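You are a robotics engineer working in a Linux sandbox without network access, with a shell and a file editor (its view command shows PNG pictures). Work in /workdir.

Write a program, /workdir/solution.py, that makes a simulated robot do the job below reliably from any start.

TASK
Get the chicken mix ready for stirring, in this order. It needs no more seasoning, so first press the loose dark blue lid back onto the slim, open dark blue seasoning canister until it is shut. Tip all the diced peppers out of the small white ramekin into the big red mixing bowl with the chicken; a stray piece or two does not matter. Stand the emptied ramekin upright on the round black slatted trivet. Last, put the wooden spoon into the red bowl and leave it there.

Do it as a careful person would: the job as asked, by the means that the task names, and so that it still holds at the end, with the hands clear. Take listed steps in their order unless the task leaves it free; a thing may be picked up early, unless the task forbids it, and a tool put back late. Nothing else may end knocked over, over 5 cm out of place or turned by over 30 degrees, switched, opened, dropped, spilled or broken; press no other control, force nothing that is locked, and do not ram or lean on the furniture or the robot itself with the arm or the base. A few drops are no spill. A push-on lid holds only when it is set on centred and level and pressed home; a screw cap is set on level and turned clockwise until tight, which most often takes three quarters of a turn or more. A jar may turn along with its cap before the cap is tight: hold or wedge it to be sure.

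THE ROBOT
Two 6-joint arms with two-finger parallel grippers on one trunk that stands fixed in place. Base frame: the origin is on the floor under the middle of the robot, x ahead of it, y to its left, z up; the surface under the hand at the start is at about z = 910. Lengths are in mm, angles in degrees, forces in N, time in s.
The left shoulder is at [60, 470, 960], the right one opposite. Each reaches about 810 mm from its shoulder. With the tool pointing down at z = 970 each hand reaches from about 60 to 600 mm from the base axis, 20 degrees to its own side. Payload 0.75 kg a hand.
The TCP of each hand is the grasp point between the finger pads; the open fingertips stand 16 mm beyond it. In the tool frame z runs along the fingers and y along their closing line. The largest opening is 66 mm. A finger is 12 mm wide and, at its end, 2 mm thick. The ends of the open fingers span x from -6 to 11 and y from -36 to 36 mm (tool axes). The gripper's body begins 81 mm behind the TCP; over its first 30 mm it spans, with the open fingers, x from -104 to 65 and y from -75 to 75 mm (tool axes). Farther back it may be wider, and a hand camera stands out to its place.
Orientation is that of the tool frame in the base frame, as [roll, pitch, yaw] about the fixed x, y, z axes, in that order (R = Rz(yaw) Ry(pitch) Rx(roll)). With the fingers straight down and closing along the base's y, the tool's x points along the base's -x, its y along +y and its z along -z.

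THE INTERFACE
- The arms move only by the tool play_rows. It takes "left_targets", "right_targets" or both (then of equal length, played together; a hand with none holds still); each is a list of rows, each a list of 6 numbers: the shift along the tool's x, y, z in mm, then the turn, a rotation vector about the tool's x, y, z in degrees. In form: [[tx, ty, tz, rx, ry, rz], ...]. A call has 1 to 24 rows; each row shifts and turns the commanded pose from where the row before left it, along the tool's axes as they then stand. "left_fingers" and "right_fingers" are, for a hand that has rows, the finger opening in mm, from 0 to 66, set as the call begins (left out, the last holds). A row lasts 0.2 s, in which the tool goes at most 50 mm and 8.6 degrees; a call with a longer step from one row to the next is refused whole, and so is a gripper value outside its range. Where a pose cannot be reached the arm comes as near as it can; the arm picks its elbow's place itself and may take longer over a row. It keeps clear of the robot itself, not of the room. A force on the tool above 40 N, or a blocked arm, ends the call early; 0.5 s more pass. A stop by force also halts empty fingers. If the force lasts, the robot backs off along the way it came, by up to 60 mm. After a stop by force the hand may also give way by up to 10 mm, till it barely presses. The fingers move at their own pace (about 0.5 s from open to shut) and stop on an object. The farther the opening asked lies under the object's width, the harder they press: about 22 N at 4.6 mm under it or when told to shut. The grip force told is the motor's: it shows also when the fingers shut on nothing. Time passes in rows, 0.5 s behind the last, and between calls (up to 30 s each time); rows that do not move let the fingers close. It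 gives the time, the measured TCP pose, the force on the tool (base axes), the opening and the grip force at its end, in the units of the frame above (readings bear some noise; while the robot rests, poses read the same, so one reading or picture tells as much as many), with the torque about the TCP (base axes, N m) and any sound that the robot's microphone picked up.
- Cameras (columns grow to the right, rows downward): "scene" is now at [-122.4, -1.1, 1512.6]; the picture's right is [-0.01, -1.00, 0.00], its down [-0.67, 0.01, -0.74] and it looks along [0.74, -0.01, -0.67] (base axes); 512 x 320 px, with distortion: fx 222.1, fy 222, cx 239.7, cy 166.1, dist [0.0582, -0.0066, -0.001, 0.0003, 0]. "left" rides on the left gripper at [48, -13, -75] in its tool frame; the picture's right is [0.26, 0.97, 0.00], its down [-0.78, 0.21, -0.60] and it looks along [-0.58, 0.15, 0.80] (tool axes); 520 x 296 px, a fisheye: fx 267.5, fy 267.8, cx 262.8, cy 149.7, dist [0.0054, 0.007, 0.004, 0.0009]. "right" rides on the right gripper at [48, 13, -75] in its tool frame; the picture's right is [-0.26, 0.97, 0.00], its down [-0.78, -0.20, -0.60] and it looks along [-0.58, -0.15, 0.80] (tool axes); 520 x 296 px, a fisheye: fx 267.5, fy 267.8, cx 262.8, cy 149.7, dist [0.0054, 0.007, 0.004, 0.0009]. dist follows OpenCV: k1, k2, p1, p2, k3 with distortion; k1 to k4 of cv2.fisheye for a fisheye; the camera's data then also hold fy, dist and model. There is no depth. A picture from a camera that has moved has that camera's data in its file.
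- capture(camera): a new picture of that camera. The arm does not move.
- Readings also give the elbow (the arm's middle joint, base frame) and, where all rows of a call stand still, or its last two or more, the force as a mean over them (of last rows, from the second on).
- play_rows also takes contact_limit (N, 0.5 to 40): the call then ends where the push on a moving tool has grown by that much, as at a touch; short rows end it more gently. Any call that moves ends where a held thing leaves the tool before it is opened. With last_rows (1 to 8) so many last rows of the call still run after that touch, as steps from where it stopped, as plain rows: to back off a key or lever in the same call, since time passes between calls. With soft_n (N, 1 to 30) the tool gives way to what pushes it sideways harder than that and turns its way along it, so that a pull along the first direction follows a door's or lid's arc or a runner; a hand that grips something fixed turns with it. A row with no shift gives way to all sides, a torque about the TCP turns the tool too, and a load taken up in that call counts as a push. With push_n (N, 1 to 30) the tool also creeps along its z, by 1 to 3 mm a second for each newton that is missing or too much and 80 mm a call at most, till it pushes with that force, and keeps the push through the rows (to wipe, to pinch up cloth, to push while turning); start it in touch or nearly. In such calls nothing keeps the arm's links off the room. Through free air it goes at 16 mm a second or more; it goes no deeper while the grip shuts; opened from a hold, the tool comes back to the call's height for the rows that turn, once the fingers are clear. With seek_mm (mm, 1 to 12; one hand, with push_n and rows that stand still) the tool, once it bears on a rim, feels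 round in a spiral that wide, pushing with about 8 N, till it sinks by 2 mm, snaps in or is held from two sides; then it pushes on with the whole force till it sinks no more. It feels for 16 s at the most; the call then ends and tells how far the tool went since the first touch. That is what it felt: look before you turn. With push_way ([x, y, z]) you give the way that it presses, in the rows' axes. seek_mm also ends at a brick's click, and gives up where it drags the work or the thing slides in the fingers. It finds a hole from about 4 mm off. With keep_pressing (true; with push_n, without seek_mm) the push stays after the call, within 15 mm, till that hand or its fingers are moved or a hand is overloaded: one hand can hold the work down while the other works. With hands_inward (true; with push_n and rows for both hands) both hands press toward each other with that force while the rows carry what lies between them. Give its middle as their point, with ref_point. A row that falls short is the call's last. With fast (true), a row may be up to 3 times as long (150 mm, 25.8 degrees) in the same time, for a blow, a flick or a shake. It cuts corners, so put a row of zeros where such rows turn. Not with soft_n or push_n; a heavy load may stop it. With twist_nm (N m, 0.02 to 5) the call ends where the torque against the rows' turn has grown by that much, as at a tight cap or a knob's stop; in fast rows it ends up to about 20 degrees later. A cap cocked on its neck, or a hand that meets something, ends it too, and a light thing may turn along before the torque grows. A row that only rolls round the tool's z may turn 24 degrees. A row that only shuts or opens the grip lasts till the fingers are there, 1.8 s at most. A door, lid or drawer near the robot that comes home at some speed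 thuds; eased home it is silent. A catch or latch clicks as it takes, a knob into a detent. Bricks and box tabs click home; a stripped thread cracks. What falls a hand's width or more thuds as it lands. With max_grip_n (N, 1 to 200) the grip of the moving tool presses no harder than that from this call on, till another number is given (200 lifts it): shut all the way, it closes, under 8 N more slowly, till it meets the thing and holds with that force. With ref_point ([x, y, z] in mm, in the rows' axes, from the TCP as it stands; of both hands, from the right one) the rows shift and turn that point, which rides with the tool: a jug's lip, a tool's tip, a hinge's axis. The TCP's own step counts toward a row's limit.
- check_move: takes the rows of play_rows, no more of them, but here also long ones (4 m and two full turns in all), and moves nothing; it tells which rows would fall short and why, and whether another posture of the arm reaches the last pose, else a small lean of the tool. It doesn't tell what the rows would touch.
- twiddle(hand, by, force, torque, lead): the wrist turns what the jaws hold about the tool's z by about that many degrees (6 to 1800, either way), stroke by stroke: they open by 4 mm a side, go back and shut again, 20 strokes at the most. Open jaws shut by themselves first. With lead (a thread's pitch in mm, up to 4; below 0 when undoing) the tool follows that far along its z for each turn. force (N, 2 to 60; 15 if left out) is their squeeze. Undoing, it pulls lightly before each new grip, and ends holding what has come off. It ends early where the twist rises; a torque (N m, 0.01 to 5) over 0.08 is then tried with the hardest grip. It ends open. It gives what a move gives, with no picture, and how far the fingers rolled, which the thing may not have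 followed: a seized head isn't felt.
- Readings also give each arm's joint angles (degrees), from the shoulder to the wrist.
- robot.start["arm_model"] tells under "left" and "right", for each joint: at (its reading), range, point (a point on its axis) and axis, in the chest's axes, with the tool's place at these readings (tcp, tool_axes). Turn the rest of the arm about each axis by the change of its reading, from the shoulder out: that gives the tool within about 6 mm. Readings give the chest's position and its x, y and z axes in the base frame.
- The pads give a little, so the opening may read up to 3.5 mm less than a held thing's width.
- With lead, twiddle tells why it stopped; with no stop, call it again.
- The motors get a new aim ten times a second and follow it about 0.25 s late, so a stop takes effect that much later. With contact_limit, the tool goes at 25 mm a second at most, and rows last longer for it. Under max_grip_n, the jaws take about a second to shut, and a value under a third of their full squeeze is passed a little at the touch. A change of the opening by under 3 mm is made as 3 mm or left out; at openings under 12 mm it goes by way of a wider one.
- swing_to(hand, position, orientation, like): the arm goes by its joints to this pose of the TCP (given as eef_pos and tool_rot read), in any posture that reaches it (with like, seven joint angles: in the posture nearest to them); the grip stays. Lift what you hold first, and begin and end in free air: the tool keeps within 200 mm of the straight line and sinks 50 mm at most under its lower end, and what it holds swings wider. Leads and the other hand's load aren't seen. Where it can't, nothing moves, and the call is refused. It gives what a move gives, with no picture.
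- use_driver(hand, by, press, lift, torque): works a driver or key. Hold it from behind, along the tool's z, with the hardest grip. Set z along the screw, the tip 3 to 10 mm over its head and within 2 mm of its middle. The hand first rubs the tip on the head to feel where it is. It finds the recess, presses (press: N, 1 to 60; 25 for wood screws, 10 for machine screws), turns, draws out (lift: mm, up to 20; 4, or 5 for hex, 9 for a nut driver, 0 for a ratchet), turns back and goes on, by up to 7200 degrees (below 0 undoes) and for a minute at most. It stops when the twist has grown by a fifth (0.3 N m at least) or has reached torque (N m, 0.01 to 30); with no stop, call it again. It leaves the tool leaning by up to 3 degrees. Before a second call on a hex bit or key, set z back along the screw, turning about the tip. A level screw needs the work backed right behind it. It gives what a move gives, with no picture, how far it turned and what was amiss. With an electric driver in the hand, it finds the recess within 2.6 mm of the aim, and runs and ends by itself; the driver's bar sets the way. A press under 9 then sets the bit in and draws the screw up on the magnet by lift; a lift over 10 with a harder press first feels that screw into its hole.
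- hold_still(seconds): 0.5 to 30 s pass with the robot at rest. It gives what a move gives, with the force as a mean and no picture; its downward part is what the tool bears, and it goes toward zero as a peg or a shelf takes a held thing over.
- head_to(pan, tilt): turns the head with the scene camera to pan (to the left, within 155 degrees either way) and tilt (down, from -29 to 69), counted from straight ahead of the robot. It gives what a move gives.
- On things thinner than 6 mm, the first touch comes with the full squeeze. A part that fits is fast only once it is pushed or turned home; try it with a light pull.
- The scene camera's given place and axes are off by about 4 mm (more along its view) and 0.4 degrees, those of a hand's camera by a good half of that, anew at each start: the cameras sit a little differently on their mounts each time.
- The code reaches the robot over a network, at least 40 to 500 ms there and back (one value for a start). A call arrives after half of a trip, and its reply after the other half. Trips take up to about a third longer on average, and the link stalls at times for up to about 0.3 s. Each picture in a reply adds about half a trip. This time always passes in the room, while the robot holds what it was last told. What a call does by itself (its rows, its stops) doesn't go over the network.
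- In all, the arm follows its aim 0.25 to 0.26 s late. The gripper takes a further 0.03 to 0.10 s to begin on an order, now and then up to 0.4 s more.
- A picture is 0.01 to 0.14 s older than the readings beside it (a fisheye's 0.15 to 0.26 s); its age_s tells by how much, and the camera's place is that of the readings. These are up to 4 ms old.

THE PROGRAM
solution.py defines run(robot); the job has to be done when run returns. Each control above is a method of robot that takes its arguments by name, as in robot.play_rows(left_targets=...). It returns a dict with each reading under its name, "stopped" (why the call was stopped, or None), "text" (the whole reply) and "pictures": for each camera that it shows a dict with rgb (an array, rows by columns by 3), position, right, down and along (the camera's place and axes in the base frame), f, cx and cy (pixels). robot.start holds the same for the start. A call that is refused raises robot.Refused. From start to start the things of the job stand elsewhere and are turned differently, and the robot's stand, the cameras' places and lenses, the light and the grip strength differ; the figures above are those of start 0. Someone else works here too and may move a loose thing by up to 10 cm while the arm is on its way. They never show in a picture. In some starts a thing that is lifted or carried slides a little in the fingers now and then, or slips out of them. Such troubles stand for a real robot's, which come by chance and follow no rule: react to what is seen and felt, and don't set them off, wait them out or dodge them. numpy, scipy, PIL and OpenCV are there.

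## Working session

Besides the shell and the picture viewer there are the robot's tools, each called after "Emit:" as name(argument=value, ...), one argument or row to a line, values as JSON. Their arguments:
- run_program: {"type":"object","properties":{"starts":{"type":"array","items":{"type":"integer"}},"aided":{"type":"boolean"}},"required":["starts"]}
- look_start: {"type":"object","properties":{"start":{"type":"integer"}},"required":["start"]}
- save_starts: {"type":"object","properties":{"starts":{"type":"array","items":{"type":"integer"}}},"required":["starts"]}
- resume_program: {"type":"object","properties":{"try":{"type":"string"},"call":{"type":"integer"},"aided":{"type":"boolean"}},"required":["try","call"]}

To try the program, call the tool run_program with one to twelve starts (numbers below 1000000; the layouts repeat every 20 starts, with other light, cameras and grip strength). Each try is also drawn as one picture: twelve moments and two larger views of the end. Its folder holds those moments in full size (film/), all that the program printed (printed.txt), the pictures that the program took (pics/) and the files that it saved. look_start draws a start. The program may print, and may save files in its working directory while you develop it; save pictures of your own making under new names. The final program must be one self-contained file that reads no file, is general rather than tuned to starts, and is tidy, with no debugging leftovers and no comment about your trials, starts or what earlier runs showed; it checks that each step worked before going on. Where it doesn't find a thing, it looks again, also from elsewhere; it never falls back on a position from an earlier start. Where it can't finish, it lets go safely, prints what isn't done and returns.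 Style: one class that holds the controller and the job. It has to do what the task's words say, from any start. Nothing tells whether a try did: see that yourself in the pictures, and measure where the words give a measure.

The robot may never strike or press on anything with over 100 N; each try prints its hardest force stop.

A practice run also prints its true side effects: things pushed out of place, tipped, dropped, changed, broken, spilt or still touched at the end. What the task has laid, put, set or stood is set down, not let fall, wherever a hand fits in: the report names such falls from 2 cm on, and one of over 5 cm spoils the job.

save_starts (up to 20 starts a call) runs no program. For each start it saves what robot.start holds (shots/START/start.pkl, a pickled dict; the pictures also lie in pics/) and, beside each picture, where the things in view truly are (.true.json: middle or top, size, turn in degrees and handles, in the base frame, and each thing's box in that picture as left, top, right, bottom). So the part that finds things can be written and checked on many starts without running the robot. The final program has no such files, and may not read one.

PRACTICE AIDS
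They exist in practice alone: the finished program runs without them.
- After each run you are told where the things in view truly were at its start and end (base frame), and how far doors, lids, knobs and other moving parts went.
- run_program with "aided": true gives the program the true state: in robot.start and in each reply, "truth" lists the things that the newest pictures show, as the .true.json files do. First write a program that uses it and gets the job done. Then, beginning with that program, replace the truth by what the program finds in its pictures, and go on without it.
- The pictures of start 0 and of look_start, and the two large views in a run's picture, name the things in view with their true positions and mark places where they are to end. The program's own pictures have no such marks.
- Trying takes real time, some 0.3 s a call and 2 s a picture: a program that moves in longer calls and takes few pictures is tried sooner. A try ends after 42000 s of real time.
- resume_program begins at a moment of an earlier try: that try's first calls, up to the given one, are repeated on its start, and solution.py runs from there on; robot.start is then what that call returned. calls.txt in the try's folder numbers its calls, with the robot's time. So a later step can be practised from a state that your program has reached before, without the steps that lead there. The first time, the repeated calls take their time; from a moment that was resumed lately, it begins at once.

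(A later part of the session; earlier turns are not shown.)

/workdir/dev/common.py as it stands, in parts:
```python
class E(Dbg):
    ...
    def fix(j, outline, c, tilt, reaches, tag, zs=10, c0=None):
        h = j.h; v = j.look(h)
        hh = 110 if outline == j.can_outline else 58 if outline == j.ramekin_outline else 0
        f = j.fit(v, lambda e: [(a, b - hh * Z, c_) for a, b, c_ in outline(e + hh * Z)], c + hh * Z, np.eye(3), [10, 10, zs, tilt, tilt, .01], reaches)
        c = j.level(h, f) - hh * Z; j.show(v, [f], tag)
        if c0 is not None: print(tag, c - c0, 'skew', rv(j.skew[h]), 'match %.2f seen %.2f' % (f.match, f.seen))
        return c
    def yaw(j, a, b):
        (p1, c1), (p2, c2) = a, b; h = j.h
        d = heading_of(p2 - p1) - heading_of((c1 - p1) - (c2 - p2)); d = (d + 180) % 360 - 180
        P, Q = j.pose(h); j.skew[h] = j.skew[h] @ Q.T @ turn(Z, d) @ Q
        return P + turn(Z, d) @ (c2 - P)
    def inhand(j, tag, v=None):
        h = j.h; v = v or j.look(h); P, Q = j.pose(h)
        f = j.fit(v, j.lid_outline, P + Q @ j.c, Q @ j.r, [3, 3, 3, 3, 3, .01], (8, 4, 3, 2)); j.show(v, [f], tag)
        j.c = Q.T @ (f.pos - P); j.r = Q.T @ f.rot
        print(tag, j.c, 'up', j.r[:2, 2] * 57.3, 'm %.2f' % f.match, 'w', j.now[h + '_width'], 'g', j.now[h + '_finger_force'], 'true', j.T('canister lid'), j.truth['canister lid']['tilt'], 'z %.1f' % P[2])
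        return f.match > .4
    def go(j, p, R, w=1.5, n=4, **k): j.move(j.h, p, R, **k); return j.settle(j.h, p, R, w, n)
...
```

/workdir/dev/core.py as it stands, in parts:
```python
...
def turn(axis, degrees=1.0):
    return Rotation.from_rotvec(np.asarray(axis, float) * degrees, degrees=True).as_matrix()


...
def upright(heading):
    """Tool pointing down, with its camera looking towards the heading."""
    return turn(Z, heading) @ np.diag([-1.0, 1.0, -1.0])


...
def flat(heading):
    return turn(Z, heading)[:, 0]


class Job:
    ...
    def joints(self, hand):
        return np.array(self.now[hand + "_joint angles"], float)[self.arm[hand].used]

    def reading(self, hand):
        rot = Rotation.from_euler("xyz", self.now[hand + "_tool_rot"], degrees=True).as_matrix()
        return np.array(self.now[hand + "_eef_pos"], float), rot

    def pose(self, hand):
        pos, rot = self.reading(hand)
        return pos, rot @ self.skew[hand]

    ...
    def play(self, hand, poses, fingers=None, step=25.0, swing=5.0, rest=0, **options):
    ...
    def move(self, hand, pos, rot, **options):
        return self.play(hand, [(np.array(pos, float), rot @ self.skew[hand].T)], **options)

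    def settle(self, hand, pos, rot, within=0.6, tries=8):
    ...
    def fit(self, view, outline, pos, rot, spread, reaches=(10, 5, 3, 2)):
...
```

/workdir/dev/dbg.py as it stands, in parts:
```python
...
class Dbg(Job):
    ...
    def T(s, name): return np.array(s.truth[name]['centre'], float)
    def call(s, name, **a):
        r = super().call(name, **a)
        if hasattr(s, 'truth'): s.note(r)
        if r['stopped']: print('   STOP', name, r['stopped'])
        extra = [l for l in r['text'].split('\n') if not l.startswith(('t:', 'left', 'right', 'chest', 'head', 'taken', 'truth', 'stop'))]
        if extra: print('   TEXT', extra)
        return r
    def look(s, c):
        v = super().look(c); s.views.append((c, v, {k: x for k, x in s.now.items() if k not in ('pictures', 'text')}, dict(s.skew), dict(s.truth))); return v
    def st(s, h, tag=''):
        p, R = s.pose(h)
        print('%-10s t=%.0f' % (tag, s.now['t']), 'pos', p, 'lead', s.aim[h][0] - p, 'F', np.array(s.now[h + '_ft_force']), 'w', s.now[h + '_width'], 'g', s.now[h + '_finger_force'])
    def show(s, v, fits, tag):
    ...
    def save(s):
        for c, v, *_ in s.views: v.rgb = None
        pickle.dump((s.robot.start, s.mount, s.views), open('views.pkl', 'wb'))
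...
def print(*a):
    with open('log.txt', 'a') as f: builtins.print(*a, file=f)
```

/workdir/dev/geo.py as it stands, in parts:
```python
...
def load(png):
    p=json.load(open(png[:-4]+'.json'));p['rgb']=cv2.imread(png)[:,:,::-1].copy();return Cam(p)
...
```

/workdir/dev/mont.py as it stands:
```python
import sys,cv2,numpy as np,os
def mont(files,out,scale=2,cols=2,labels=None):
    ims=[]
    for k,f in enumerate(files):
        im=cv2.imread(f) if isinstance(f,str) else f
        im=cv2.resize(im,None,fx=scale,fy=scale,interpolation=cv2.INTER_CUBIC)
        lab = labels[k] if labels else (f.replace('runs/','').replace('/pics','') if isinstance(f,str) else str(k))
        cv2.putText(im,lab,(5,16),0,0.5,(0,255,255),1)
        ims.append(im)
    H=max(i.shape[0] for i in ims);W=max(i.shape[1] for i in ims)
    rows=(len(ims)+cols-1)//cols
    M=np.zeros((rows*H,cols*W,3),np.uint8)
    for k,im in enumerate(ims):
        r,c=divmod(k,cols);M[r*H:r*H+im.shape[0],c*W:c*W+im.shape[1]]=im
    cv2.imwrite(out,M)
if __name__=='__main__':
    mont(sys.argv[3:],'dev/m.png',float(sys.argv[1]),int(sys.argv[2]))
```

View /workdir/dev/m.png

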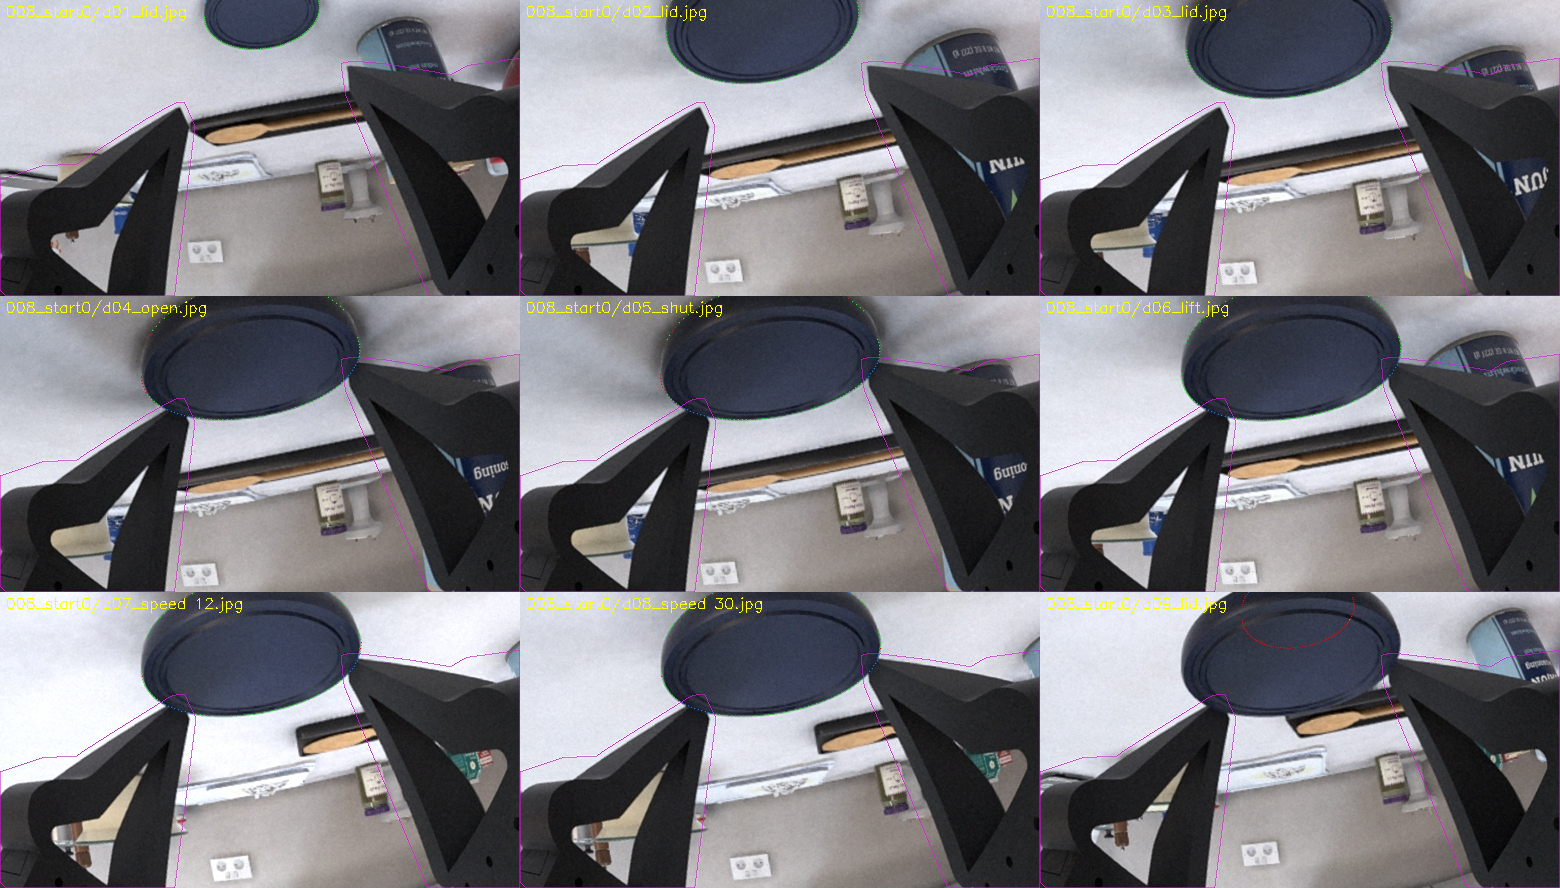

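```bash
cd /workdir/dev; python3 - <<'EOF'
import pickle,numpy as np
s=pickle.load(open('../shots/0/start.pkl','rb'))
print(s['arm_model']['right']['range'], s['arm_model']['right']['at'])
EOF
cat > e6.py <<'EOF'

def leaning(hd, lean): return turn(flat(hd + 90), -lean) @ upright(hd)
def run(robot):
    j = E(robot); h = 'right'
    hd = -150; fw = flat(hd)
    home = j.T('canister lid') * [1, 1, 0] + [0, -80, 0]
    for lean, b, force in ((-30, 12, 8), (-30, 11, 200), (-22, 11, 8)):
        print('--- lean', lean, b, force)
        R = leaning(hd, lean); K = R @ [-1.38, 0, 16.59]
        j.look('scene'); lid = j.T('canister lid'); lid[2] = 910; lid0 = lid.copy()
        if j.pose(h)[0][2] > 1100: j.move(h, j.pose(h)[0], R, swing=8)
        j.go(lid - b * fw + 50 * flat(hd + 90) + 70 * Z - K, R, fingers=66); lid = j.fix(j.lid_outline, lid, 3, (20, 12, 6, 3, 2), 'lid'); a = (j.pose(h)[0], lid)
        j.go(lid - b * fw + 25 * Z - K, R); lid = j.fix(j.lid_outline, lid, 1, (8, 5, 3, 2), 'lid', c0=lid0); lid = j.yaw(a, (j.pose(h)[0], lid))
        j.settle(h, lid - b * fw + 13 * Z - K, R, 0.8, 4); lid = j.fix(j.lid_outline, lid, 1, (5, 3, 2), 'lid', c0=lid0); print(j.joints(h))
        for up in (9, 5, 2, 0):
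            e = j.settle(h, lid - b * fw + up * Z - K, R, 0.8, 3); j.st(h, 'up %d' % up); print('      K', j.pose(h)[0] + j.pose(h)[1] @ R.T @ K - lid)
        P, Q = j.pose(h); j.c = Q.T @ (lid - P); j.r = Q.T
        def rel(): print('      lid rel K', turn(Z, -hd) @ (R @ j.c - K), 'tilt', (turn(Z, -hd) @ R @ j.r)[:2, 2] * 57.3); return True
        j.inhand('open'); rel()
        j.play(h, [j.aim[h]], fingers=0, rest=6, max_grip_n=force)
        if not j.inhand('shut'): j.move(h, j.pose(h)[0] + 50 * Z, R); continue
        rel()
        p = j.pose(h)[0]; q = home + (p[2] + 30) * Z
        ok = not j.move(h, p + 30 * Z, R, step=8) and j.inhand('lift') and rel()
        for step in (12, 30):
            ok = ok and not j.play(h, [(x, R @ j.skew[h].T) for x in (q, q + 100 * Z, q, q - 60 * Y)], step=step) and j.inhand('speed %d' % step) and rel()
        if ok:
            j.go(q - 28 * Z, R, 1, step=8); j.play(h, [j.aim[h]], fingers=66, rest=2); j.st(h, 'opened')
            if j.now[h + '_finger_force'] > 1:
                j.play(h, [j.aim[h]], fingers=66, rest=2, max_grip_n=200); j.st(h, 'opened 200')
            if j.now[h + '_finger_force'] > 1:
                j.play(h, [j.aim[h]], fingers=63, rest=2); j.st(h, '63'); j.play(h, [j.aim[h]], fingers=66, rest=2); j.st(h, '66')
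            j.move(h, q - 15 * fw, R, step=8); j.st(h, 'left')
    j.save()
EOF
cat core.py dbg.py common.py e6.py > ../solution.py
```

```text
[[-175.0, 175.0], [-104.0, 70.0], [0.0, 0.0], [2.0, 178.0], [-175.0, 175.0], [-105.0, 126.0], [-175.0, 175.0]] [0.05, -19.27, 0.0, 90.79, 0.05, 108.93, 0.17]
```

Emit:
run_program(
  starts=[0],
  aided=true,
)

```text
start 0: the program ran to its end; ended at 109 s after 93 calls; force stops 0; side effects: none; picture: runs/009_start0/film.png
truly, at the start (base frame, mm): seasoning canister middle [400.0, -280.0, 965.0], turned -90.0 degrees; ramekin middle [360.0, 190.0, 939.0], turned -90.0 degrees; mixing bowl middle [400.0, -50.0, 966.0], turned -90.0 degrees; trivet middle [340.0, 360.0, 919.0], turned -90.0 degrees; wooden spoon middle [537.0, -345.0, 922.0], turned -89.0 degrees; canister lid middle [340.0, -380.0, 914.0], turned -90.0 degrees; spoon rest middle [537.0, -335.0, 917.0], turned -89.0 degrees; top worktop unit drawer middle [458.0, 370.0, 780.0], slid to 0.0 (shut 0.0, open 475.0)
truly, at the end (base frame, mm): seasoning canister middle [400.0, -280.0, 965.0], turned -90.0 degrees; ramekin middle [360.0, 190.0, 939.0], turned -90.0 degrees; mixing bowl middle [400.0, -50.0, 966.0], turned -90.0 degrees; trivet middle [340.0, 360.0, 919.0], turned -90.0 degrees; wooden spoon middle [537.0, -345.0, 922.0], turned -89.0 degrees; canister lid middle [309.0, -466.0, 914.0], turned -51.0 degrees; spoon rest middle [537.0, -335.0, 917.0], turned -89.0 degrees; chip bowl middle [580.0, -750.0, 953.0], turned -90.0 degrees; top worktop unit drawer middle [458.0, 370.0, 780.0], slid to 0.0 (shut 0.0, open 475.0)
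truly, parts that move: top worktop unit drawer slides from 0 (shut) to 475 (open) mm: 0 at the start, 0 to 0 on the way, 0 at the end; right pan cupboard door turns from 0 (shut) to 108 (open) degrees: 0 at the start, 0 to 0 on the way, 0 at the end
```

```bash
cd /workdir; cat runs/009_start0/log.txt; python3 dev/mont.py 0.5 3 runs/009_start0/d0[1-6]*.jpg
```

```text
--- lean -30 12 8
lid [-0.2  0.7  1.7] skew [ 0.4 -1.2  0.2] match 1.00 seen 1.00
lid [0.2 0.1 1.1] skew [ 1.4 -0.7 -1.9] match 0.99 seen 0.92
[ 13.2 -23.  142.8  14.5  30.7 154.6]
up 9       t=23 pos [ 343.3 -377.5  934.1] lead [ 2.8 -0.3  4.4] F [ 0.1  2.6 -9.3] w 65.9 g 0.1
      K [9.1 5.9 7.9]
up 5       t=26 pos [ 343.2 -377.5  929.7] lead [ 3.4  0.3 -1.6] F [-7.1 -2.3  0.1] w 65.9 g 0.0
      K [9.  5.9 3.5]
up 2       t=29 pos [ 343.6 -378.1  928.4] lead [ 2.8  3.  -3. ] F [-12.4  -6.    4.8] w 65.8 g 0.1
      K [9.5 5.3 2.2]
up 0       t=32 pos [ 345.  -377.5  928. ] lead [ -3.9   0.1 -10.5] F [-1.6 -6.8 25.6] w 65.9 g 0.2
      K [11.   6.   1.9]
open [-15.1  -0.2  11. ] up [30.1  0.8] m 1.00 w 65.9 g 0.2 true [ 337. -381.  914.] 0 z 928.0
      lid rel K [14.7 -0.2 -2. ] tilt [-1.7  0.8]
shut [-15.2  -0.3  10.9] up [30.4  0.8] m 1.00 w 64.0 g 5.7 true [ 337. -380.  914.] 0 z 928.0
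      lid rel K [14.8 -0.3 -2. ] tilt [-2.   0.8]
lift [-15.3  -0.4  11.4] up [28.6  0.7] m 1.00 w 63.8 g 6.4 true [ 333. -382.  934.] 0 z 947.9
      lid rel K [14.7 -0.4 -2.5] tilt [0.1 0.7]
   STOP play_rows stopped in row 10 (right hand): the held thing left the tool; the commanded pose is now the measured one
--- lean -30 11 200
lid [ 0.6 -0.7  1.5] skew [ 2.  -1.6 -1.6] match 1.00 seen 0.93
lid [ 0.9 -1.6  1.4] skew [ 1.6 -1.3 -1.3] match 0.99 seen 0.90
[-10.6 -25.7 145.1  30.7  38.7 120.8]
up 9       t=59 pos [ 334.5 -456.9  934.8] lead [ 1.9 -0.4  3.9] F [-3.2  2.4 -3.9] w 65.9 g 0.1
      K [8.6 6.3 8.3]
up 5       t=62 pos [ 334.6 -457.1  930.4] lead [1.7 1.4 4. ] F [-5.4  1.4 -5.3] w 65.9 g 0.0
      K [8.8 6.1 3.9]
up 2       t=64 pos [ 335.3 -458.1  928.3] lead [-2.1  1.5 -5.6] F [-0.5 -1.7 11.1] w 65.9 g 0.0
      K [9.6 5.  1.8]
up 0       t=67 pos [ 335.7 -457.8  927.8] lead [ -4.3   3.  -10. ] F [ -2.9 -10.5  29.2] w 65.8 g 0.0
      K [10.1  5.3  1.3]
open [-14.1  -0.3  11.5] up [30.4  0.4] m 0.99 w 65.8 g 0.0 true [ 329. -458.  914.] 0 z 927.8
      lid rel K [13.6 -0.3 -2. ] tilt [-2.   0.4]
shut [-14.1  -0.2  11.5] up [30.3 -0. ] m 1.00 w 65.0 g 22.0 true [ 329. -458.  914.] 0 z 927.7
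      lid rel K [13.5 -0.2 -1.9] tilt [-2. -0.]
lift [-14.1  -0.2  11.7] up [30.1  0.4] m 0.99 w 65.0 g 22.1 true [ 326. -459.  936.] 1 z 949.7
      lid rel K [13.5 -0.2 -2.2] tilt [-1.7  0.4]
   STOP play_rows stopped in row 17 (right hand): the held thing left the tool; the commanded pose is now the measured one
--- lean -22 11 8
lid [ 0.6 -1.1  1.1] skew [ 1.1 -1.6 -1.5] match 1.00 seen 0.95
lid [ 0.9 -1.5 -0.1] skew [ 0.4 -1.  -0.9] match 1.00 seen 0.90
[-16.  -24.9 141.5  21.4  48.2 122.6]
up 9       t=91 pos [ 319.3 -487.7  934.3] lead [ 1.1  0.1 -1.2] F [-7.6  3.3 -0.3] w 65.8 g 0.1
      K [9.7 5.3 8.5]
up 5       t=93 pos [ 319.3 -486.8  930.9] lead [-1.1  1.4 -4.2] F [-1.9 -2.4  7.1] w 65.8 g 0.0
      K [9.7 6.2 5.1]
up 2       t=96 pos [ 319.7 -487.7  928. ] lead [-4.1  0.7 -2.1] F [14.2 -3.1  2.4] w 65.6 g 0.1
      K [10.1  5.3  2.2]
up 0       t=100 pos [ 320.  -488.   927.6] lead [ -6.1   2.6 -10. ] F [-5.5 -6.1 19.4] w 65.6 g 0.0
      K [10.5  5.   1.8]
open [-14.5  -0.5  12.8] up [22.6  0.5] m 1.00 w 65.6 g 0.0 true [ 311. -490.  914.] 0 z 927.6
      lid rel K [13.6 -0.5 -1.4] tilt [-1.2  0.5]
shut [-17.8   0.1  12.2] up [18.9 -2.5] m 0.77 w 61.9 g 6.7 true [ 307. -490.  914.] 0 z 927.6
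      lid rel K [16.9  0.1 -2.1] tilt [ 2.7 -2.5]
lift [-17.9  -0.1  11.5] up [21.7  0. ] m 1.00 w 61.8 g 6.4 true [ 306. -491.  936.] 1 z 950.1
      lid rel K [17.3 -0.1 -1.5] tilt [-0.2  0. ]
   STOP play_rows stopped in row 8 (right hand): the held thing left the tool; the commanded pose is now the measured one
```

View /workdir/dev/m.png

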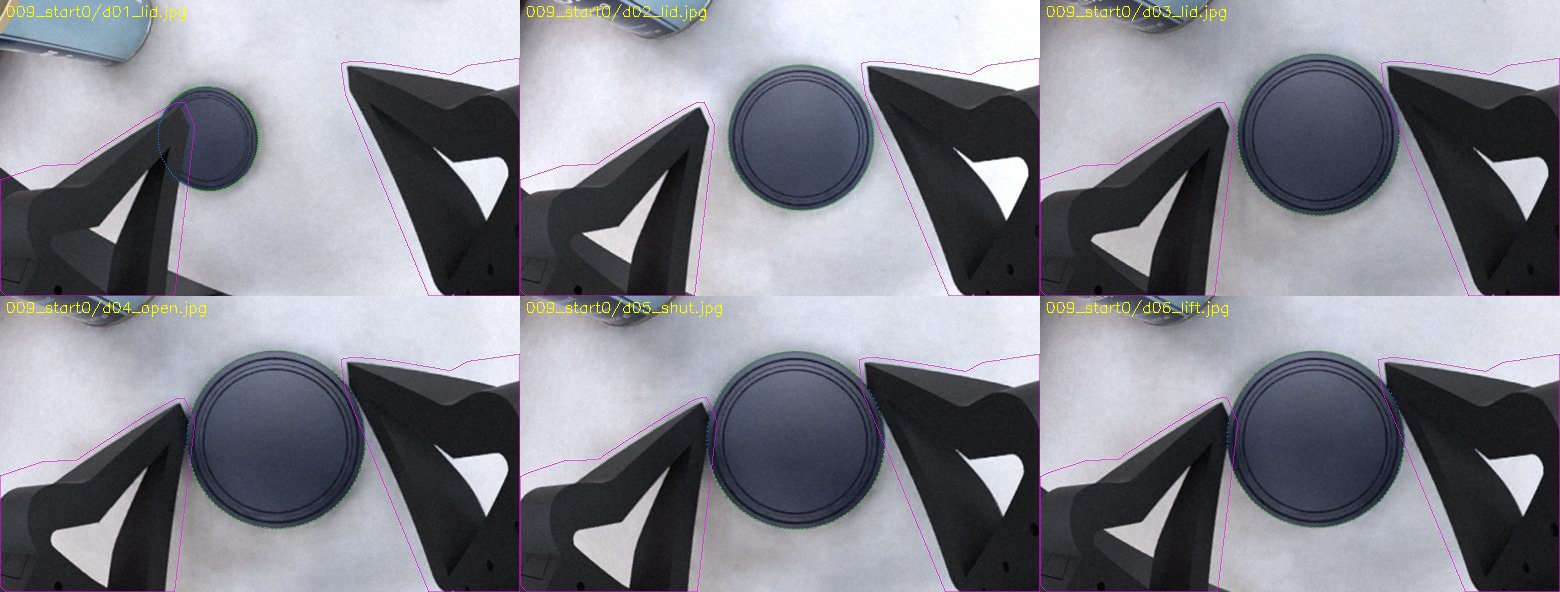

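```bash
cd /workdir/dev; cat > e7.py <<'EOF'

def leaning(hd, lean): return turn(flat(hd + 90), -lean) @ upright(hd)
def run(robot):
    j = E(robot); h = 'right'
    home = j.T('canister lid') * [1, 1, 0] + [10, -80, 0]
    first = True
    for hd, lean, force in ((0, 43, 10), (6, 43, 10), (12, 43, 10), (18, 43, 200), (-6, 43, 200), (-12, 43, 5)):
        fw = flat(hd); print('--- lean', hd, lean, force)
        R = leaning(hd, lean); K = R @ [7.3, 0, 18.2]
        j.look('scene'); lid = j.T('canister lid'); lid[2] = 910; lid0 = lid.copy()
        if j.truth['canister lid']['tilt'] > 10: print('flipped'); break
        if first:
            j.go(lid - 50 * fw + 50 * Z - K, R, fingers=66); lid = j.fix(j.lid_outline, lid, 3, (20, 12, 6, 3, 2), 'lid'); a = (j.pose(h)[0], lid)
        j.go(lid + 20 * fw + 16 * Z - K, R, fingers=66); lid = j.fix(j.lid_outline, lid, 1, (10, 5, 3, 2), 'lid', c0=lid0)
        if first: lid = j.yaw(a, (j.pose(h)[0], lid)); first = False
        for b, up in ((20, 2), (13, .5), (7, 0)):
            e = j.settle(h, lid + b * fw + up * Z - K, R, 0.8, 3)
        j.st(h, 'in')
        P, Q = j.pose(h); j.c = R.T @ (K - 12 * fw); j.r = Q.T
        def rel(tag):
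            v = j.look(h); P, Q = j.pose(h)
            f = j.fit(v, j.lid_outline, P + Q @ j.c, Q @ j.r, [3, 3, 3, 3, 3, .01], (8, 4, 3, 2)); j.show(v, [f], tag)
            j.c = Q.T @ (f.pos - P); j.r = Q.T @ f.rot
            print('  %-8s' % tag, turn(Z, -hd) @ (R @ j.c - K), 'tilt', (turn(Z, -hd) @ R @ j.r)[:2, 2] * 57.3, 'm %.2f' % f.match, 'w', j.now[h + '_width'], 'g', j.now[h + '_finger_force'], 'yaw', j.truth['canister lid']['turn'] if 'turn' in j.truth['canister lid'] else j.truth['canister lid'])
            return f.match > .4
        j.play(h, [j.aim[h]], fingers=0, rest=6, max_grip_n=force)
        if not rel('shut'): j.move(h, j.pose(h)[0] + 50 * Z, R); continue
        p = j.pose(h)[0]; q = home + (p[2] + 22) * Z
        ok = not j.move(h, p + 25 * Z, R, step=8)
        for step in (12, 30):
            ok = ok and not j.play(h, [(x, R @ j.skew[h].T) for x in (q, q + 80 * Z, q, q - 60 * Y, q)], step=step) and rel('speed %d' % step)
        if ok:
            j.go(q - 20 * Z, R, 1, step=8); j.play(h, [j.aim[h]], fingers=66, rest=2); print('  opened', j.now[h + '_width'], j.now[h + '_finger_force'])
            if j.now[h + '_finger_force'] > 1:
                j.play(h, [j.aim[h]], fingers=66, rest=2, max_grip_n=200); print('  opened 200', j.now[h + '_width'], j.now[h + '_finger_force'])
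            if j.now[h + '_finger_force'] > 1:
                j.play(h, [j.aim[h]], fingers=62, rest=2); print('  62', j.now[h + '_width'], j.now[h + '_finger_force']); j.play(h, [j.aim[h]], fingers=66, rest=2); print('  66', j.now[h + '_width'], j.now[h + '_finger_force'])
            j.move(h, q + 15 * fw, R, step=8)
        else: j.move(h, j.pose(h)[0] + 30 * Z, R)
    j.save()
EOF
cat core.py dbg.py common.py e7.py > ../solution.py; python3 -c "
import json;print(json.load(open('../shots/0/pics/000_scene.true.json')))" | cut -c1-600
```

```text
{'time_s': 0.0, 'things': [{'name': 'seasoning canister', 'centre': [400.0, -280.0, 965.0], 'size': [65.0, 65.0, 110.0], 'yaw': -90.0, 'tilt': 0, 'foot_top_z': [910.0, 1020.0], 'box': [309, 165, 338, 202]}, {'name': 'ramekin', 'centre': [360.0, 190.0, 939.0], 'size': [98.0, 96.0, 58.0], 'yaw': -90.0, 'tilt': 0, 'foot_top_z': [910.0, 968.0], 'box': [164, 182, 196, 215]}, {'name': 'mixing bowl', 'centre': [400.0, -50.0, 966.0], 'size': [275.0, 275.0, 112.0], 'yaw': -90.0, 'tilt': 0, 'foot_top_z': [910.0, 1022.0], 'box': [211, 147, 298, 212]}, {'name': 'trivet', 'centre': [340.0, 360.0, 919.0], '
```

Emit:
run_program(
  starts=[0,6],
  aided=true,
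)

```text
start 0: the program ran to its end; ended at 208 s after 153 calls; force stops 0; side effects: none; picture: runs/010_start0/film.png
truly, at the start (base frame, mm): seasoning canister middle [400.0, -280.0, 965.0], turned -90.0 degrees; ramekin middle [360.0, 190.0, 939.0], turned -90.0 degrees; mixing bowl middle [400.0, -50.0, 966.0], turned -90.0 degrees; trivet middle [340.0, 360.0, 919.0], turned -90.0 degrees; wooden spoon middle [537.0, -345.0, 922.0], turned -89.0 degrees; canister lid middle [340.0, -380.0, 914.0], turned -90.0 degrees; spoon rest middle [537.0, -335.0, 917.0], turned -89.0 degrees; top worktop unit drawer middle [458.0, 370.0, 780.0], slid to 0.0 (shut 0.0, open 475.0)
truly, at the end (base frame, mm): seasoning canister middle [400.0, -280.0, 965.0], turned -90.0 degrees; ramekin middle [360.0, 190.0, 939.0], turned -90.0 degrees; mixing bowl middle [400.0, -50.0, 966.0], turned -90.0 degrees; trivet middle [340.0, 360.0, 919.0], turned -90.0 degrees; wooden spoon middle [537.0, -345.0, 922.0], turned -89.0 degrees; canister lid middle [325.0, -455.0, 914.0], turned -88.0 degrees; spoon rest middle [537.0, -335.0, 917.0], turned -89.0 degrees; chip bowl middle [580.0, -750.0, 953.0], turned -90.0 degrees; top worktop unit drawer middle [458.0, 370.0, 780.0], slid to 0.0 (shut 0.0, open 475.0)
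truly, parts that move: top worktop unit drawer slides from 0 (shut) to 475 (open) mm: 0 at the start, 0 to 0 on the way, 0 at the end; right pan cupboard door turns from 0 (shut) to 108 (open) degrees: 0 at the start, 0 to 0 on the way, 0 at the end

start 6: the program ran to its end; ended at 166 s after 141 calls; force stops 0; side effects: none; picture: runs/010_start6/film.png
truly, at the start (base frame, mm): seasoning canister middle [400.0, -280.0, 965.0], turned -90.0 degrees; ramekin middle [360.0, 190.0, 939.0], turned -90.0 degrees; mixing bowl middle [400.0, -50.0, 966.0], turned -90.0 degrees; trivet middle [340.0, 360.0, 919.0], turned -90.0 degrees; wooden spoon middle [537.0, -345.0, 922.0], turned -89.0 degrees; canister lid middle [340.0, -380.0, 914.0], turned -90.0 degrees; spoon rest middle [537.0, -335.0, 917.0], turned -89.0 degrees; top worktop unit drawer middle [458.0, 370.0, 780.0], slid to 0.0 (shut 0.0, open 475.0)
truly, at the end (base frame, mm): seasoning canister middle [400.0, -280.0, 965.0], turned -90.0 degrees; ramekin middle [360.0, 190.0, 939.0], turned -90.0 degrees; mixing bowl middle [400.0, -50.0, 966.0], turned -90.0 degrees; trivet middle [340.0, 360.0, 919.0], turned -90.0 degrees; wooden spoon middle [537.0, -345.0, 922.0], turned -89.0 degrees; canister lid middle [334.0, -453.0, 914.0], turned -51.0 degrees; spoon rest middle [537.0, -335.0, 917.0], turned -89.0 degrees; chip bowl middle [580.0, -750.0, 953.0], turned -90.0 degrees; top worktop unit drawer middle [458.0, 370.0, 780.0], slid to 0.0 (shut 0.0, open 475.0)
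truly, parts that move: top worktop unit drawer slides from 0 (shut) to 475 (open) mm: 0 at the start, 0 to 0 on the way, 0 at the end; right pan cupboard door turns from 0 (shut) to 108 (open) degrees: 0 at the start, 0 to 0 on the way, 0 at the end
```

```bash
cd /workdir; for s in 0 6; do sed -E "s/yaw \{.*'yaw': ([-0-9.]+).*/yaw \1/" runs/010_start$s/log.txt | grep -v '^lid' | cut -c1-130; done
```

```text
--- lean 0 43 10
in         t=19 pos [ 337.2 -381.1  927.7] lead [ 1.4  3.  -1.3] F [-5.  -7.9 -2.2] w 65.9 g 0.1
  shut     [-14.2  -0.2   0.2] tilt [ 0.4 -0. ] m 0.72 w 65.3 g 10.5 yaw -90.0
  speed 12 [-15.2  -0.2  -0.2] tilt [-1.1 -0. ] m 0.95 w 65.3 g 10.0 yaw -90.0
  speed 30 [-15.5  -0.   -0.1] tilt [-1.  0.] m 0.97 w 65.3 g 10.0 yaw -90.0
  opened 65.9 0.1
--- lean 6 43 10
in         t=58 pos [ 356.9 -459.4  930.9] lead [-10.1   1.2 -13.6] F [11.9 -2.  12.8] w 65.9 g 0.2
  shut     [-11.4  -2.4  -2.1] tilt [ 2.4 -0.6] m 0.64 w 60.8 g 8.2 yaw -90.0
  speed 12 [-12.4  -2.6  -1.6] tilt [ 2.7 -0.8] m 0.67 w 60.6 g 8.0 yaw -91.0
  speed 30 [-12.7  -2.7  -1.5] tilt [ 2.9 -0.8] m 0.71 w 60.5 g 10.8 yaw -90.0
  opened 65.9 0.1
--- lean 12 43 10
in         t=96 pos [ 339.  -456.8  930.3] lead [ -5.    0.2 -11.3] F [ 2.7 -1.1 10.6] w 65.9 g 0.1
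  shut     [-14.8  -0.6  -0.2] tilt [-0.5  0.4] m 0.76 w 65.3 g 10.5 yaw -91.0
  speed 12 [-16.1  -0.4  -0.4] tilt [-2.   0.4] m 0.97 w 65.3 g 10.5 yaw -92.0
  speed 30 [-16.1  -0.4  -0.5] tilt [-2.1  0.5] m 0.99 w 65.3 g 10.1 yaw -92.0
  opened 65.9 0.1
--- lean 18 43 200
in         t=133 pos [ 351.6 -459.8  930. ] lead [ -8.7  -1.  -11.8] F [13.  -0.2  6.3] w 65.9 g 0.0
  shut     [-11.9  -2.3  -0.8] tilt [ 2.3 -1. ] m 0.62 w 63.5 g 22.2 yaw -93.0
  speed 12 [-11.9  -2.2  -0.8] tilt [ 2.3 -0.9] m 0.68 w 63.5 g 21.8 yaw -93.0
  speed 30 [-12.   -2.4  -0.8] tilt [ 2.4 -1. ] m 0.66 w 63.4 g 21.9 yaw -93.0
  opened 65.9 0.1
--- lean -6 43 200
in         t=166 pos [ 337.4 -458.8  929.7] lead [-3.2  1.5 -1.3] F [15.7 -2.2 -1.2] w 65.9 g 0.0
  shut     [-13.8  -0.3  -0. ] tilt [ 0.5 -0.4] m 0.68 w 65.0 g 20.0 yaw -93.0
  speed 12 [-15.2  -0.2  -0.3] tilt [-1.1 -0.2] m 0.97 w 65.0 g 19.7 yaw -93.0
  speed 30 [-15.3  -0.1  -0.3] tilt [-1.  -0.3] m 1.00 w 65.0 g 19.5 yaw -93.0
  opened 65.9 0.0
--- lean -12 43 5
in         t=200 pos [ 340.1 -460.3  928.3] lead [2.1 1.8 0.3] F [-8.1 -4.1 -2.8] w 65.9 g 0.0
  shut     [-13.5  -0.1  -1.1] tilt [3.4 0.9] m 0.56 w 62.7 g 3.3 yaw -91.0
   STOP play_rows stopped in row 4 (right hand): the held thing left the tool; the commanded pose is now the measured one
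--- lean 0 43 10
in         t=11 pos [ 348.7 -383.3  928.9] lead [ 1.5  0.5 -1.8] F [-12.   -1.9   3.2] w 66.0 g 0.0
  shut     [-15.3  -0.4  -0.3] tilt [ 0.2 -0.2] m 0.60 w 64.6 g 9.1 yaw -90.0
  speed 12 [-16.7  -0.2  -0.6] tilt [-1.1  0.3] m 0.97 w 64.6 g 8.7 yaw -91.0
  speed 30 [-16.7  -0.2  -0.7] tilt [-1.1  0.2] m 0.75 w 64.6 g 9.0 yaw -91.0
  opened 64.6 8.9
  opened 200 64.6 8.3
  62 64.4 13.1
  66 66.0 0.2
--- lean 6 43 10
in         t=43 pos [ 337.6 -456.8  923.5] lead [ 1.3 -0.2 -0.5] F [-13.8  -0.6   6.7] w 66.0 g 0.1
  shut     [-15.3  -0.1  -0. ] tilt [ 1.  -0.1] m 0.61 w 64.8 g 8.8 yaw -90.0
  speed 12 [-16.5   0.1  -0.5] tilt [-0.8  0.1] m 0.91 w 64.8 g 8.7 yaw -90.0
  speed 30 [-16.5   0.1  -0.5] tilt [-0.7  0.2] m 0.90 w 64.8 g 8.9 yaw -90.0
  opened 64.8 8.5
  opened 200 64.8 8.6
  62 64.6 12.8
  66 66.0 0.1
--- lean 12 43 10
in         t=75 pos [ 340.6 -458.4  924.3] lead [-3.3  0.8 -6.6] F [-6.2 -8.3 11.3] w 66.0 g 0.0
  shut     [-15.   -0.1  -0.1] tilt [ 0.5 -0.1] m 0.60 w 65.3 g 7.8 yaw -88.0
   STOP play_rows stopped in row 8 (right hand): the held thing left the tool; the commanded pose is now the measured one
--- lean 18 43 200
in         t=94 pos [ 328.5 -468.9  925.5] lead [-4.4  1.7 -8.2] F [-3.7 -6.1 10. ] w 66.0 g 0.5
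  shut     [-14.7  -0.6  -0.1] tilt [ 0.4 -0.1] m 0.62 w 64.9 g 31.3 yaw -26.0
  speed 12 [-15.8  -0.3  -0.5] tilt [-1.1  0. ] m 0.91 w 64.8 g 31.6 yaw -26.0
  speed 30 [-15.8  -0.3  -0.5] tilt [-1.1  0. ] m 0.90 w 64.8 g 31.6 yaw -26.0
  opened 66.0 0.0
--- lean -6 43 200
in         t=122 pos [ 343.9 -471.1  925.9] lead [-7.  -1.2 -9.3] F [ 4.7  2.4 10.2] w 66.0 g 0.2
  shut     [-13.9  -0.4  -0. ] tilt [ 0.7 -0.2] m 0.58 w 64.8 g 30.7 yaw -27.0
  speed 12 [-15.2  -0.2  -0.5] tilt [-1.5  0.2] m 0.93 w 64.8 g 30.4 yaw -28.0
   STOP play_rows stopped in row 11 (right hand): the held thing left the tool; the commanded pose is now the measured one
--- lean -12 43 5
in         t=146 pos [ 332.4 -454.4  928.8] lead [-4.9 -3.5 -7.1] F [1.  3.6 3.6] w 65.8 g 0.1
  shut     [-15.2  -0.6  -0.2] tilt [ 0.5 -0.2] m 0.60 w 65.1 g 5.9 yaw -51.0
  speed 12 [-16.6  -0.3  -0.6] tilt [-1.   0.3] m 0.86 w 65.1 g 5.0 yaw -51.0
  speed 30 [-16.6  -0.3  -0.6] tilt [-1.   0.3] m 0.84 w 65.1 g 5.3 yaw -51.0
  opened 66.0 0.0
```

```bash
cd /workdir; ls runs/010_start0 | tr '\n' ' '; python3 dev/mont.py 0.5 3 runs/010_start0/d0[4-8]*.jpg runs/010_start0/d15*.jpg runs/010_start0/d16*.jpg runs/010_start0/d2[23]*.jpg
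```

```text
calls.txt d01_lid.jpg d02_lid.jpg d03_shut.jpg d04_speed 12.jpg d05_speed 30.jpg d06_lid.jpg d07_shut.jpg d08_speed 12.jpg d09_speed 30.jpg d10_lid.jpg d11_shut.jpg d12_speed 12.jpg d13_speed 30.jpg d14_lid.jpg d15_shut.jpg d16_speed 12.jpg d17_speed 30.jpg d18_lid.jpg d19_shut.jpg d20_speed 12.jpg d21_speed 30.jpg d22_lid.jpg d23_shut.jpg film film.png log.txt pics printed.txt solution.py views.pkl 
```

View /workdir/dev/m.png

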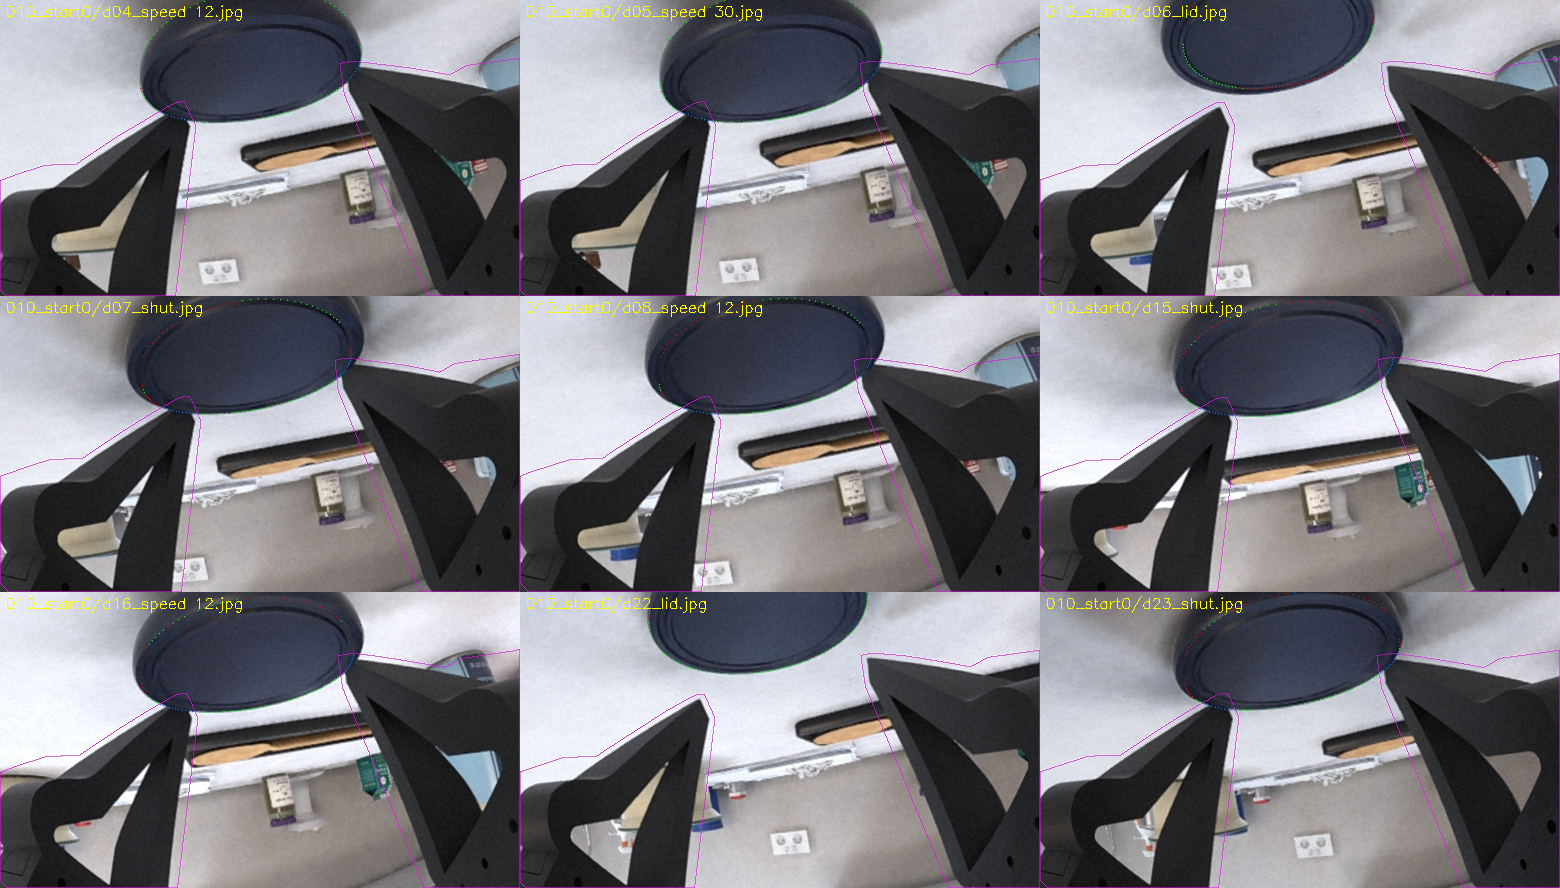

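```bash
cd /workdir/dev; cat >> common.py <<'EOF'
def leaning(hd, lean): return turn(flat(hd + 90), -lean) @ upright(hd)
EOF
cat > e8.py <<'EOF'

def run(robot):
    j = E(robot); h = 'right'
    hd = 0; lean = 40; fw = flat(hd)
    R = leaning(hd, lean); K = R @ [7.3, 0, 18.2]
    lid = j.T('canister lid'); lid[2] = 910; lid0 = lid.copy(); can = j.T('seasoning canister'); can[2] = 1020
    j.go(lid - 50 * fw + 50 * Z - K, R, fingers=66); lid = j.fix(j.lid_outline, lid, 3, (20, 12, 6, 3, 2), 'lid'); a = (j.pose(h)[0], lid)
    j.go(lid + 20 * fw + 18 * Z - K, R, fingers=66); lid = j.fix(j.lid_outline, lid, 1, (14, 8, 5, 3, 2), 'lid', c0=lid0)
    lid = j.yaw(a, (j.pose(h)[0], lid))
    for b, up in ((20, 2), (13, .5), (7, 0.5)):
        e = j.settle(h, lid + b * fw + up * Z - K, R, 0.8, 3)
    P, Q = j.pose(h); j.c = R.T @ (K - 14 * fw); j.r = Q.T
    def rel(tag):
        v = j.look(h); P, Q = j.pose(h)
        f = j.fit(v, j.lid_outline, P + Q @ j.c, Q @ j.r, [3, 3, 3, 3, 3, .01], (8, 4, 3, 2)); j.show(v, [f], tag)
        j.c = Q.T @ (f.pos - P); j.r = Q.T @ f.rot
        print('  %-8s' % tag, turn(Z, -hd) @ (R @ j.c - K), 'tilt', (turn(Z, -hd) @ R @ j.r)[:2, 2] * 57.3, 'm %.2f' % f.match, 'w', j.now[h + '_width'], 'g', j.now[h + '_finger_force'], 'true', j.T('canister lid') - j.T('seasoning canister'), j.truth['canister lid']['tilt'], j.T('seasoning canister'), 'at', f.pos - can)
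        return f.match > .4
    j.play(h, [j.aim[h]], fingers=63, rest=3); rel('shut')
    p = j.pose(h)[0]
    if j.move(h, p + 150 * Z, R, step=12): return
    rel('up')
    def over(up, back=0): return can + up * Z - back * fw - R @ j.c
    j.go(over(35, 40), R, step=12); rel('b40')
    j.go(over(30), R, 1, step=8); rel('o30')
    off = j.T('canister lid') - j.T('seasoning canister') - (j.pose(h)[0] + j.pose(h)[1] @ j.c - can) - 58.5 * Z; print('off', off); can -= off
    for up in (15, 8):
        j.settle(h, over(up), R, .6, 4); rel('o%d' % up)
    for up in (3, 0, -2, -4):
        j.settle(h, over(up), R, .6, 3); j.st(h, 'set'); rel('o%d' % up)
    j.play(h, [j.aim[h]], fingers=66, rest=2); rel('open')
    p = j.pose(h)[0]; top = p + R @ j.c + 7 * Z
    j.move(h, p + 25 * Z + 5 * fw, R, step=8); j.look(h); print(j.truth['canister lid'])
    j.play(h, [j.aim[h]], fingers=0, rest=3)
    j.settle(h, top + 6 * Z - K, R, 1.0, 3); j.st(h, 'above')
    for n in (8, 16, 25, 30):
        r = j.call('play_rows', right_targets=[[0] * 6] * 10, push_n=n, push_way=(R.T @ -Z).tolist()); j.aim[h] = j.reading(h); j.st(h, 'push %d' % n)
        j.look(h); print(j.truth['canister lid'], j.T('seasoning canister'))
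    j.move(h, j.pose(h)[0] + 30 * Z, R, step=10); j.move(h, top + 20 * Z + 12 * fw - K, R, fingers=66, rest=2); j.look(h)
    print(j.truth['canister lid'], j.truth['seasoning canister'])
    j.save()
EOF
cat core.py dbg.py common.py e8.py > ../solution.py
```

```text
(no output)
```

Emit:
run_program(
  starts=[0],
  aided=true,
)

```text
start 0: the program ran to its end; ended at 79 s after 68 calls; force stops 1, the hardest at 40 N; side effects: none; picture: runs/011_start0/film.png
truly, at the start (base frame, mm): seasoning canister middle [400.0, -280.0, 965.0], turned -90.0 degrees; ramekin middle [360.0, 190.0, 939.0], turned -90.0 degrees; mixing bowl middle [400.0, -50.0, 966.0], turned -90.0 degrees; trivet middle [340.0, 360.0, 919.0], turned -90.0 degrees; wooden spoon middle [537.0, -345.0, 922.0], turned -89.0 degrees; canister lid middle [340.0, -380.0, 914.0], turned -90.0 degrees; spoon rest middle [537.0, -335.0, 917.0], turned -89.0 degrees; top worktop unit drawer middle [458.0, 370.0, 780.0], slid to 0.0 (shut 0.0, open 475.0)
truly, at the end (base frame, mm): seasoning canister middle [400.0, -281.0, 965.0], turned -88.0 degrees; ramekin middle [360.0, 190.0, 939.0], turned -90.0 degrees; mixing bowl middle [400.0, -50.0, 966.0], turned -90.0 degrees; trivet middle [340.0, 360.0, 919.0], turned -90.0 degrees; wooden spoon middle [537.0, -345.0, 922.0], turned -89.0 degrees; canister lid middle [400.0, -281.0, 1018.0], turned -89.0 degrees; spoon rest middle [537.0, -335.0, 917.0], turned -89.0 degrees; top worktop unit drawer middle [458.0, 370.0, 780.0], slid to 0.0 (shut 0.0, open 475.0)
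truly, parts that move: top worktop unit drawer slides from 0 (shut) to 475 (open) mm: 0 at the start, 0 to 0 on the way, 0 at the end; right pan cupboard door turns from 0 (shut) to 108 (open) degrees: 0 at the start, 0 to 0 on the way, 0 at the end
```

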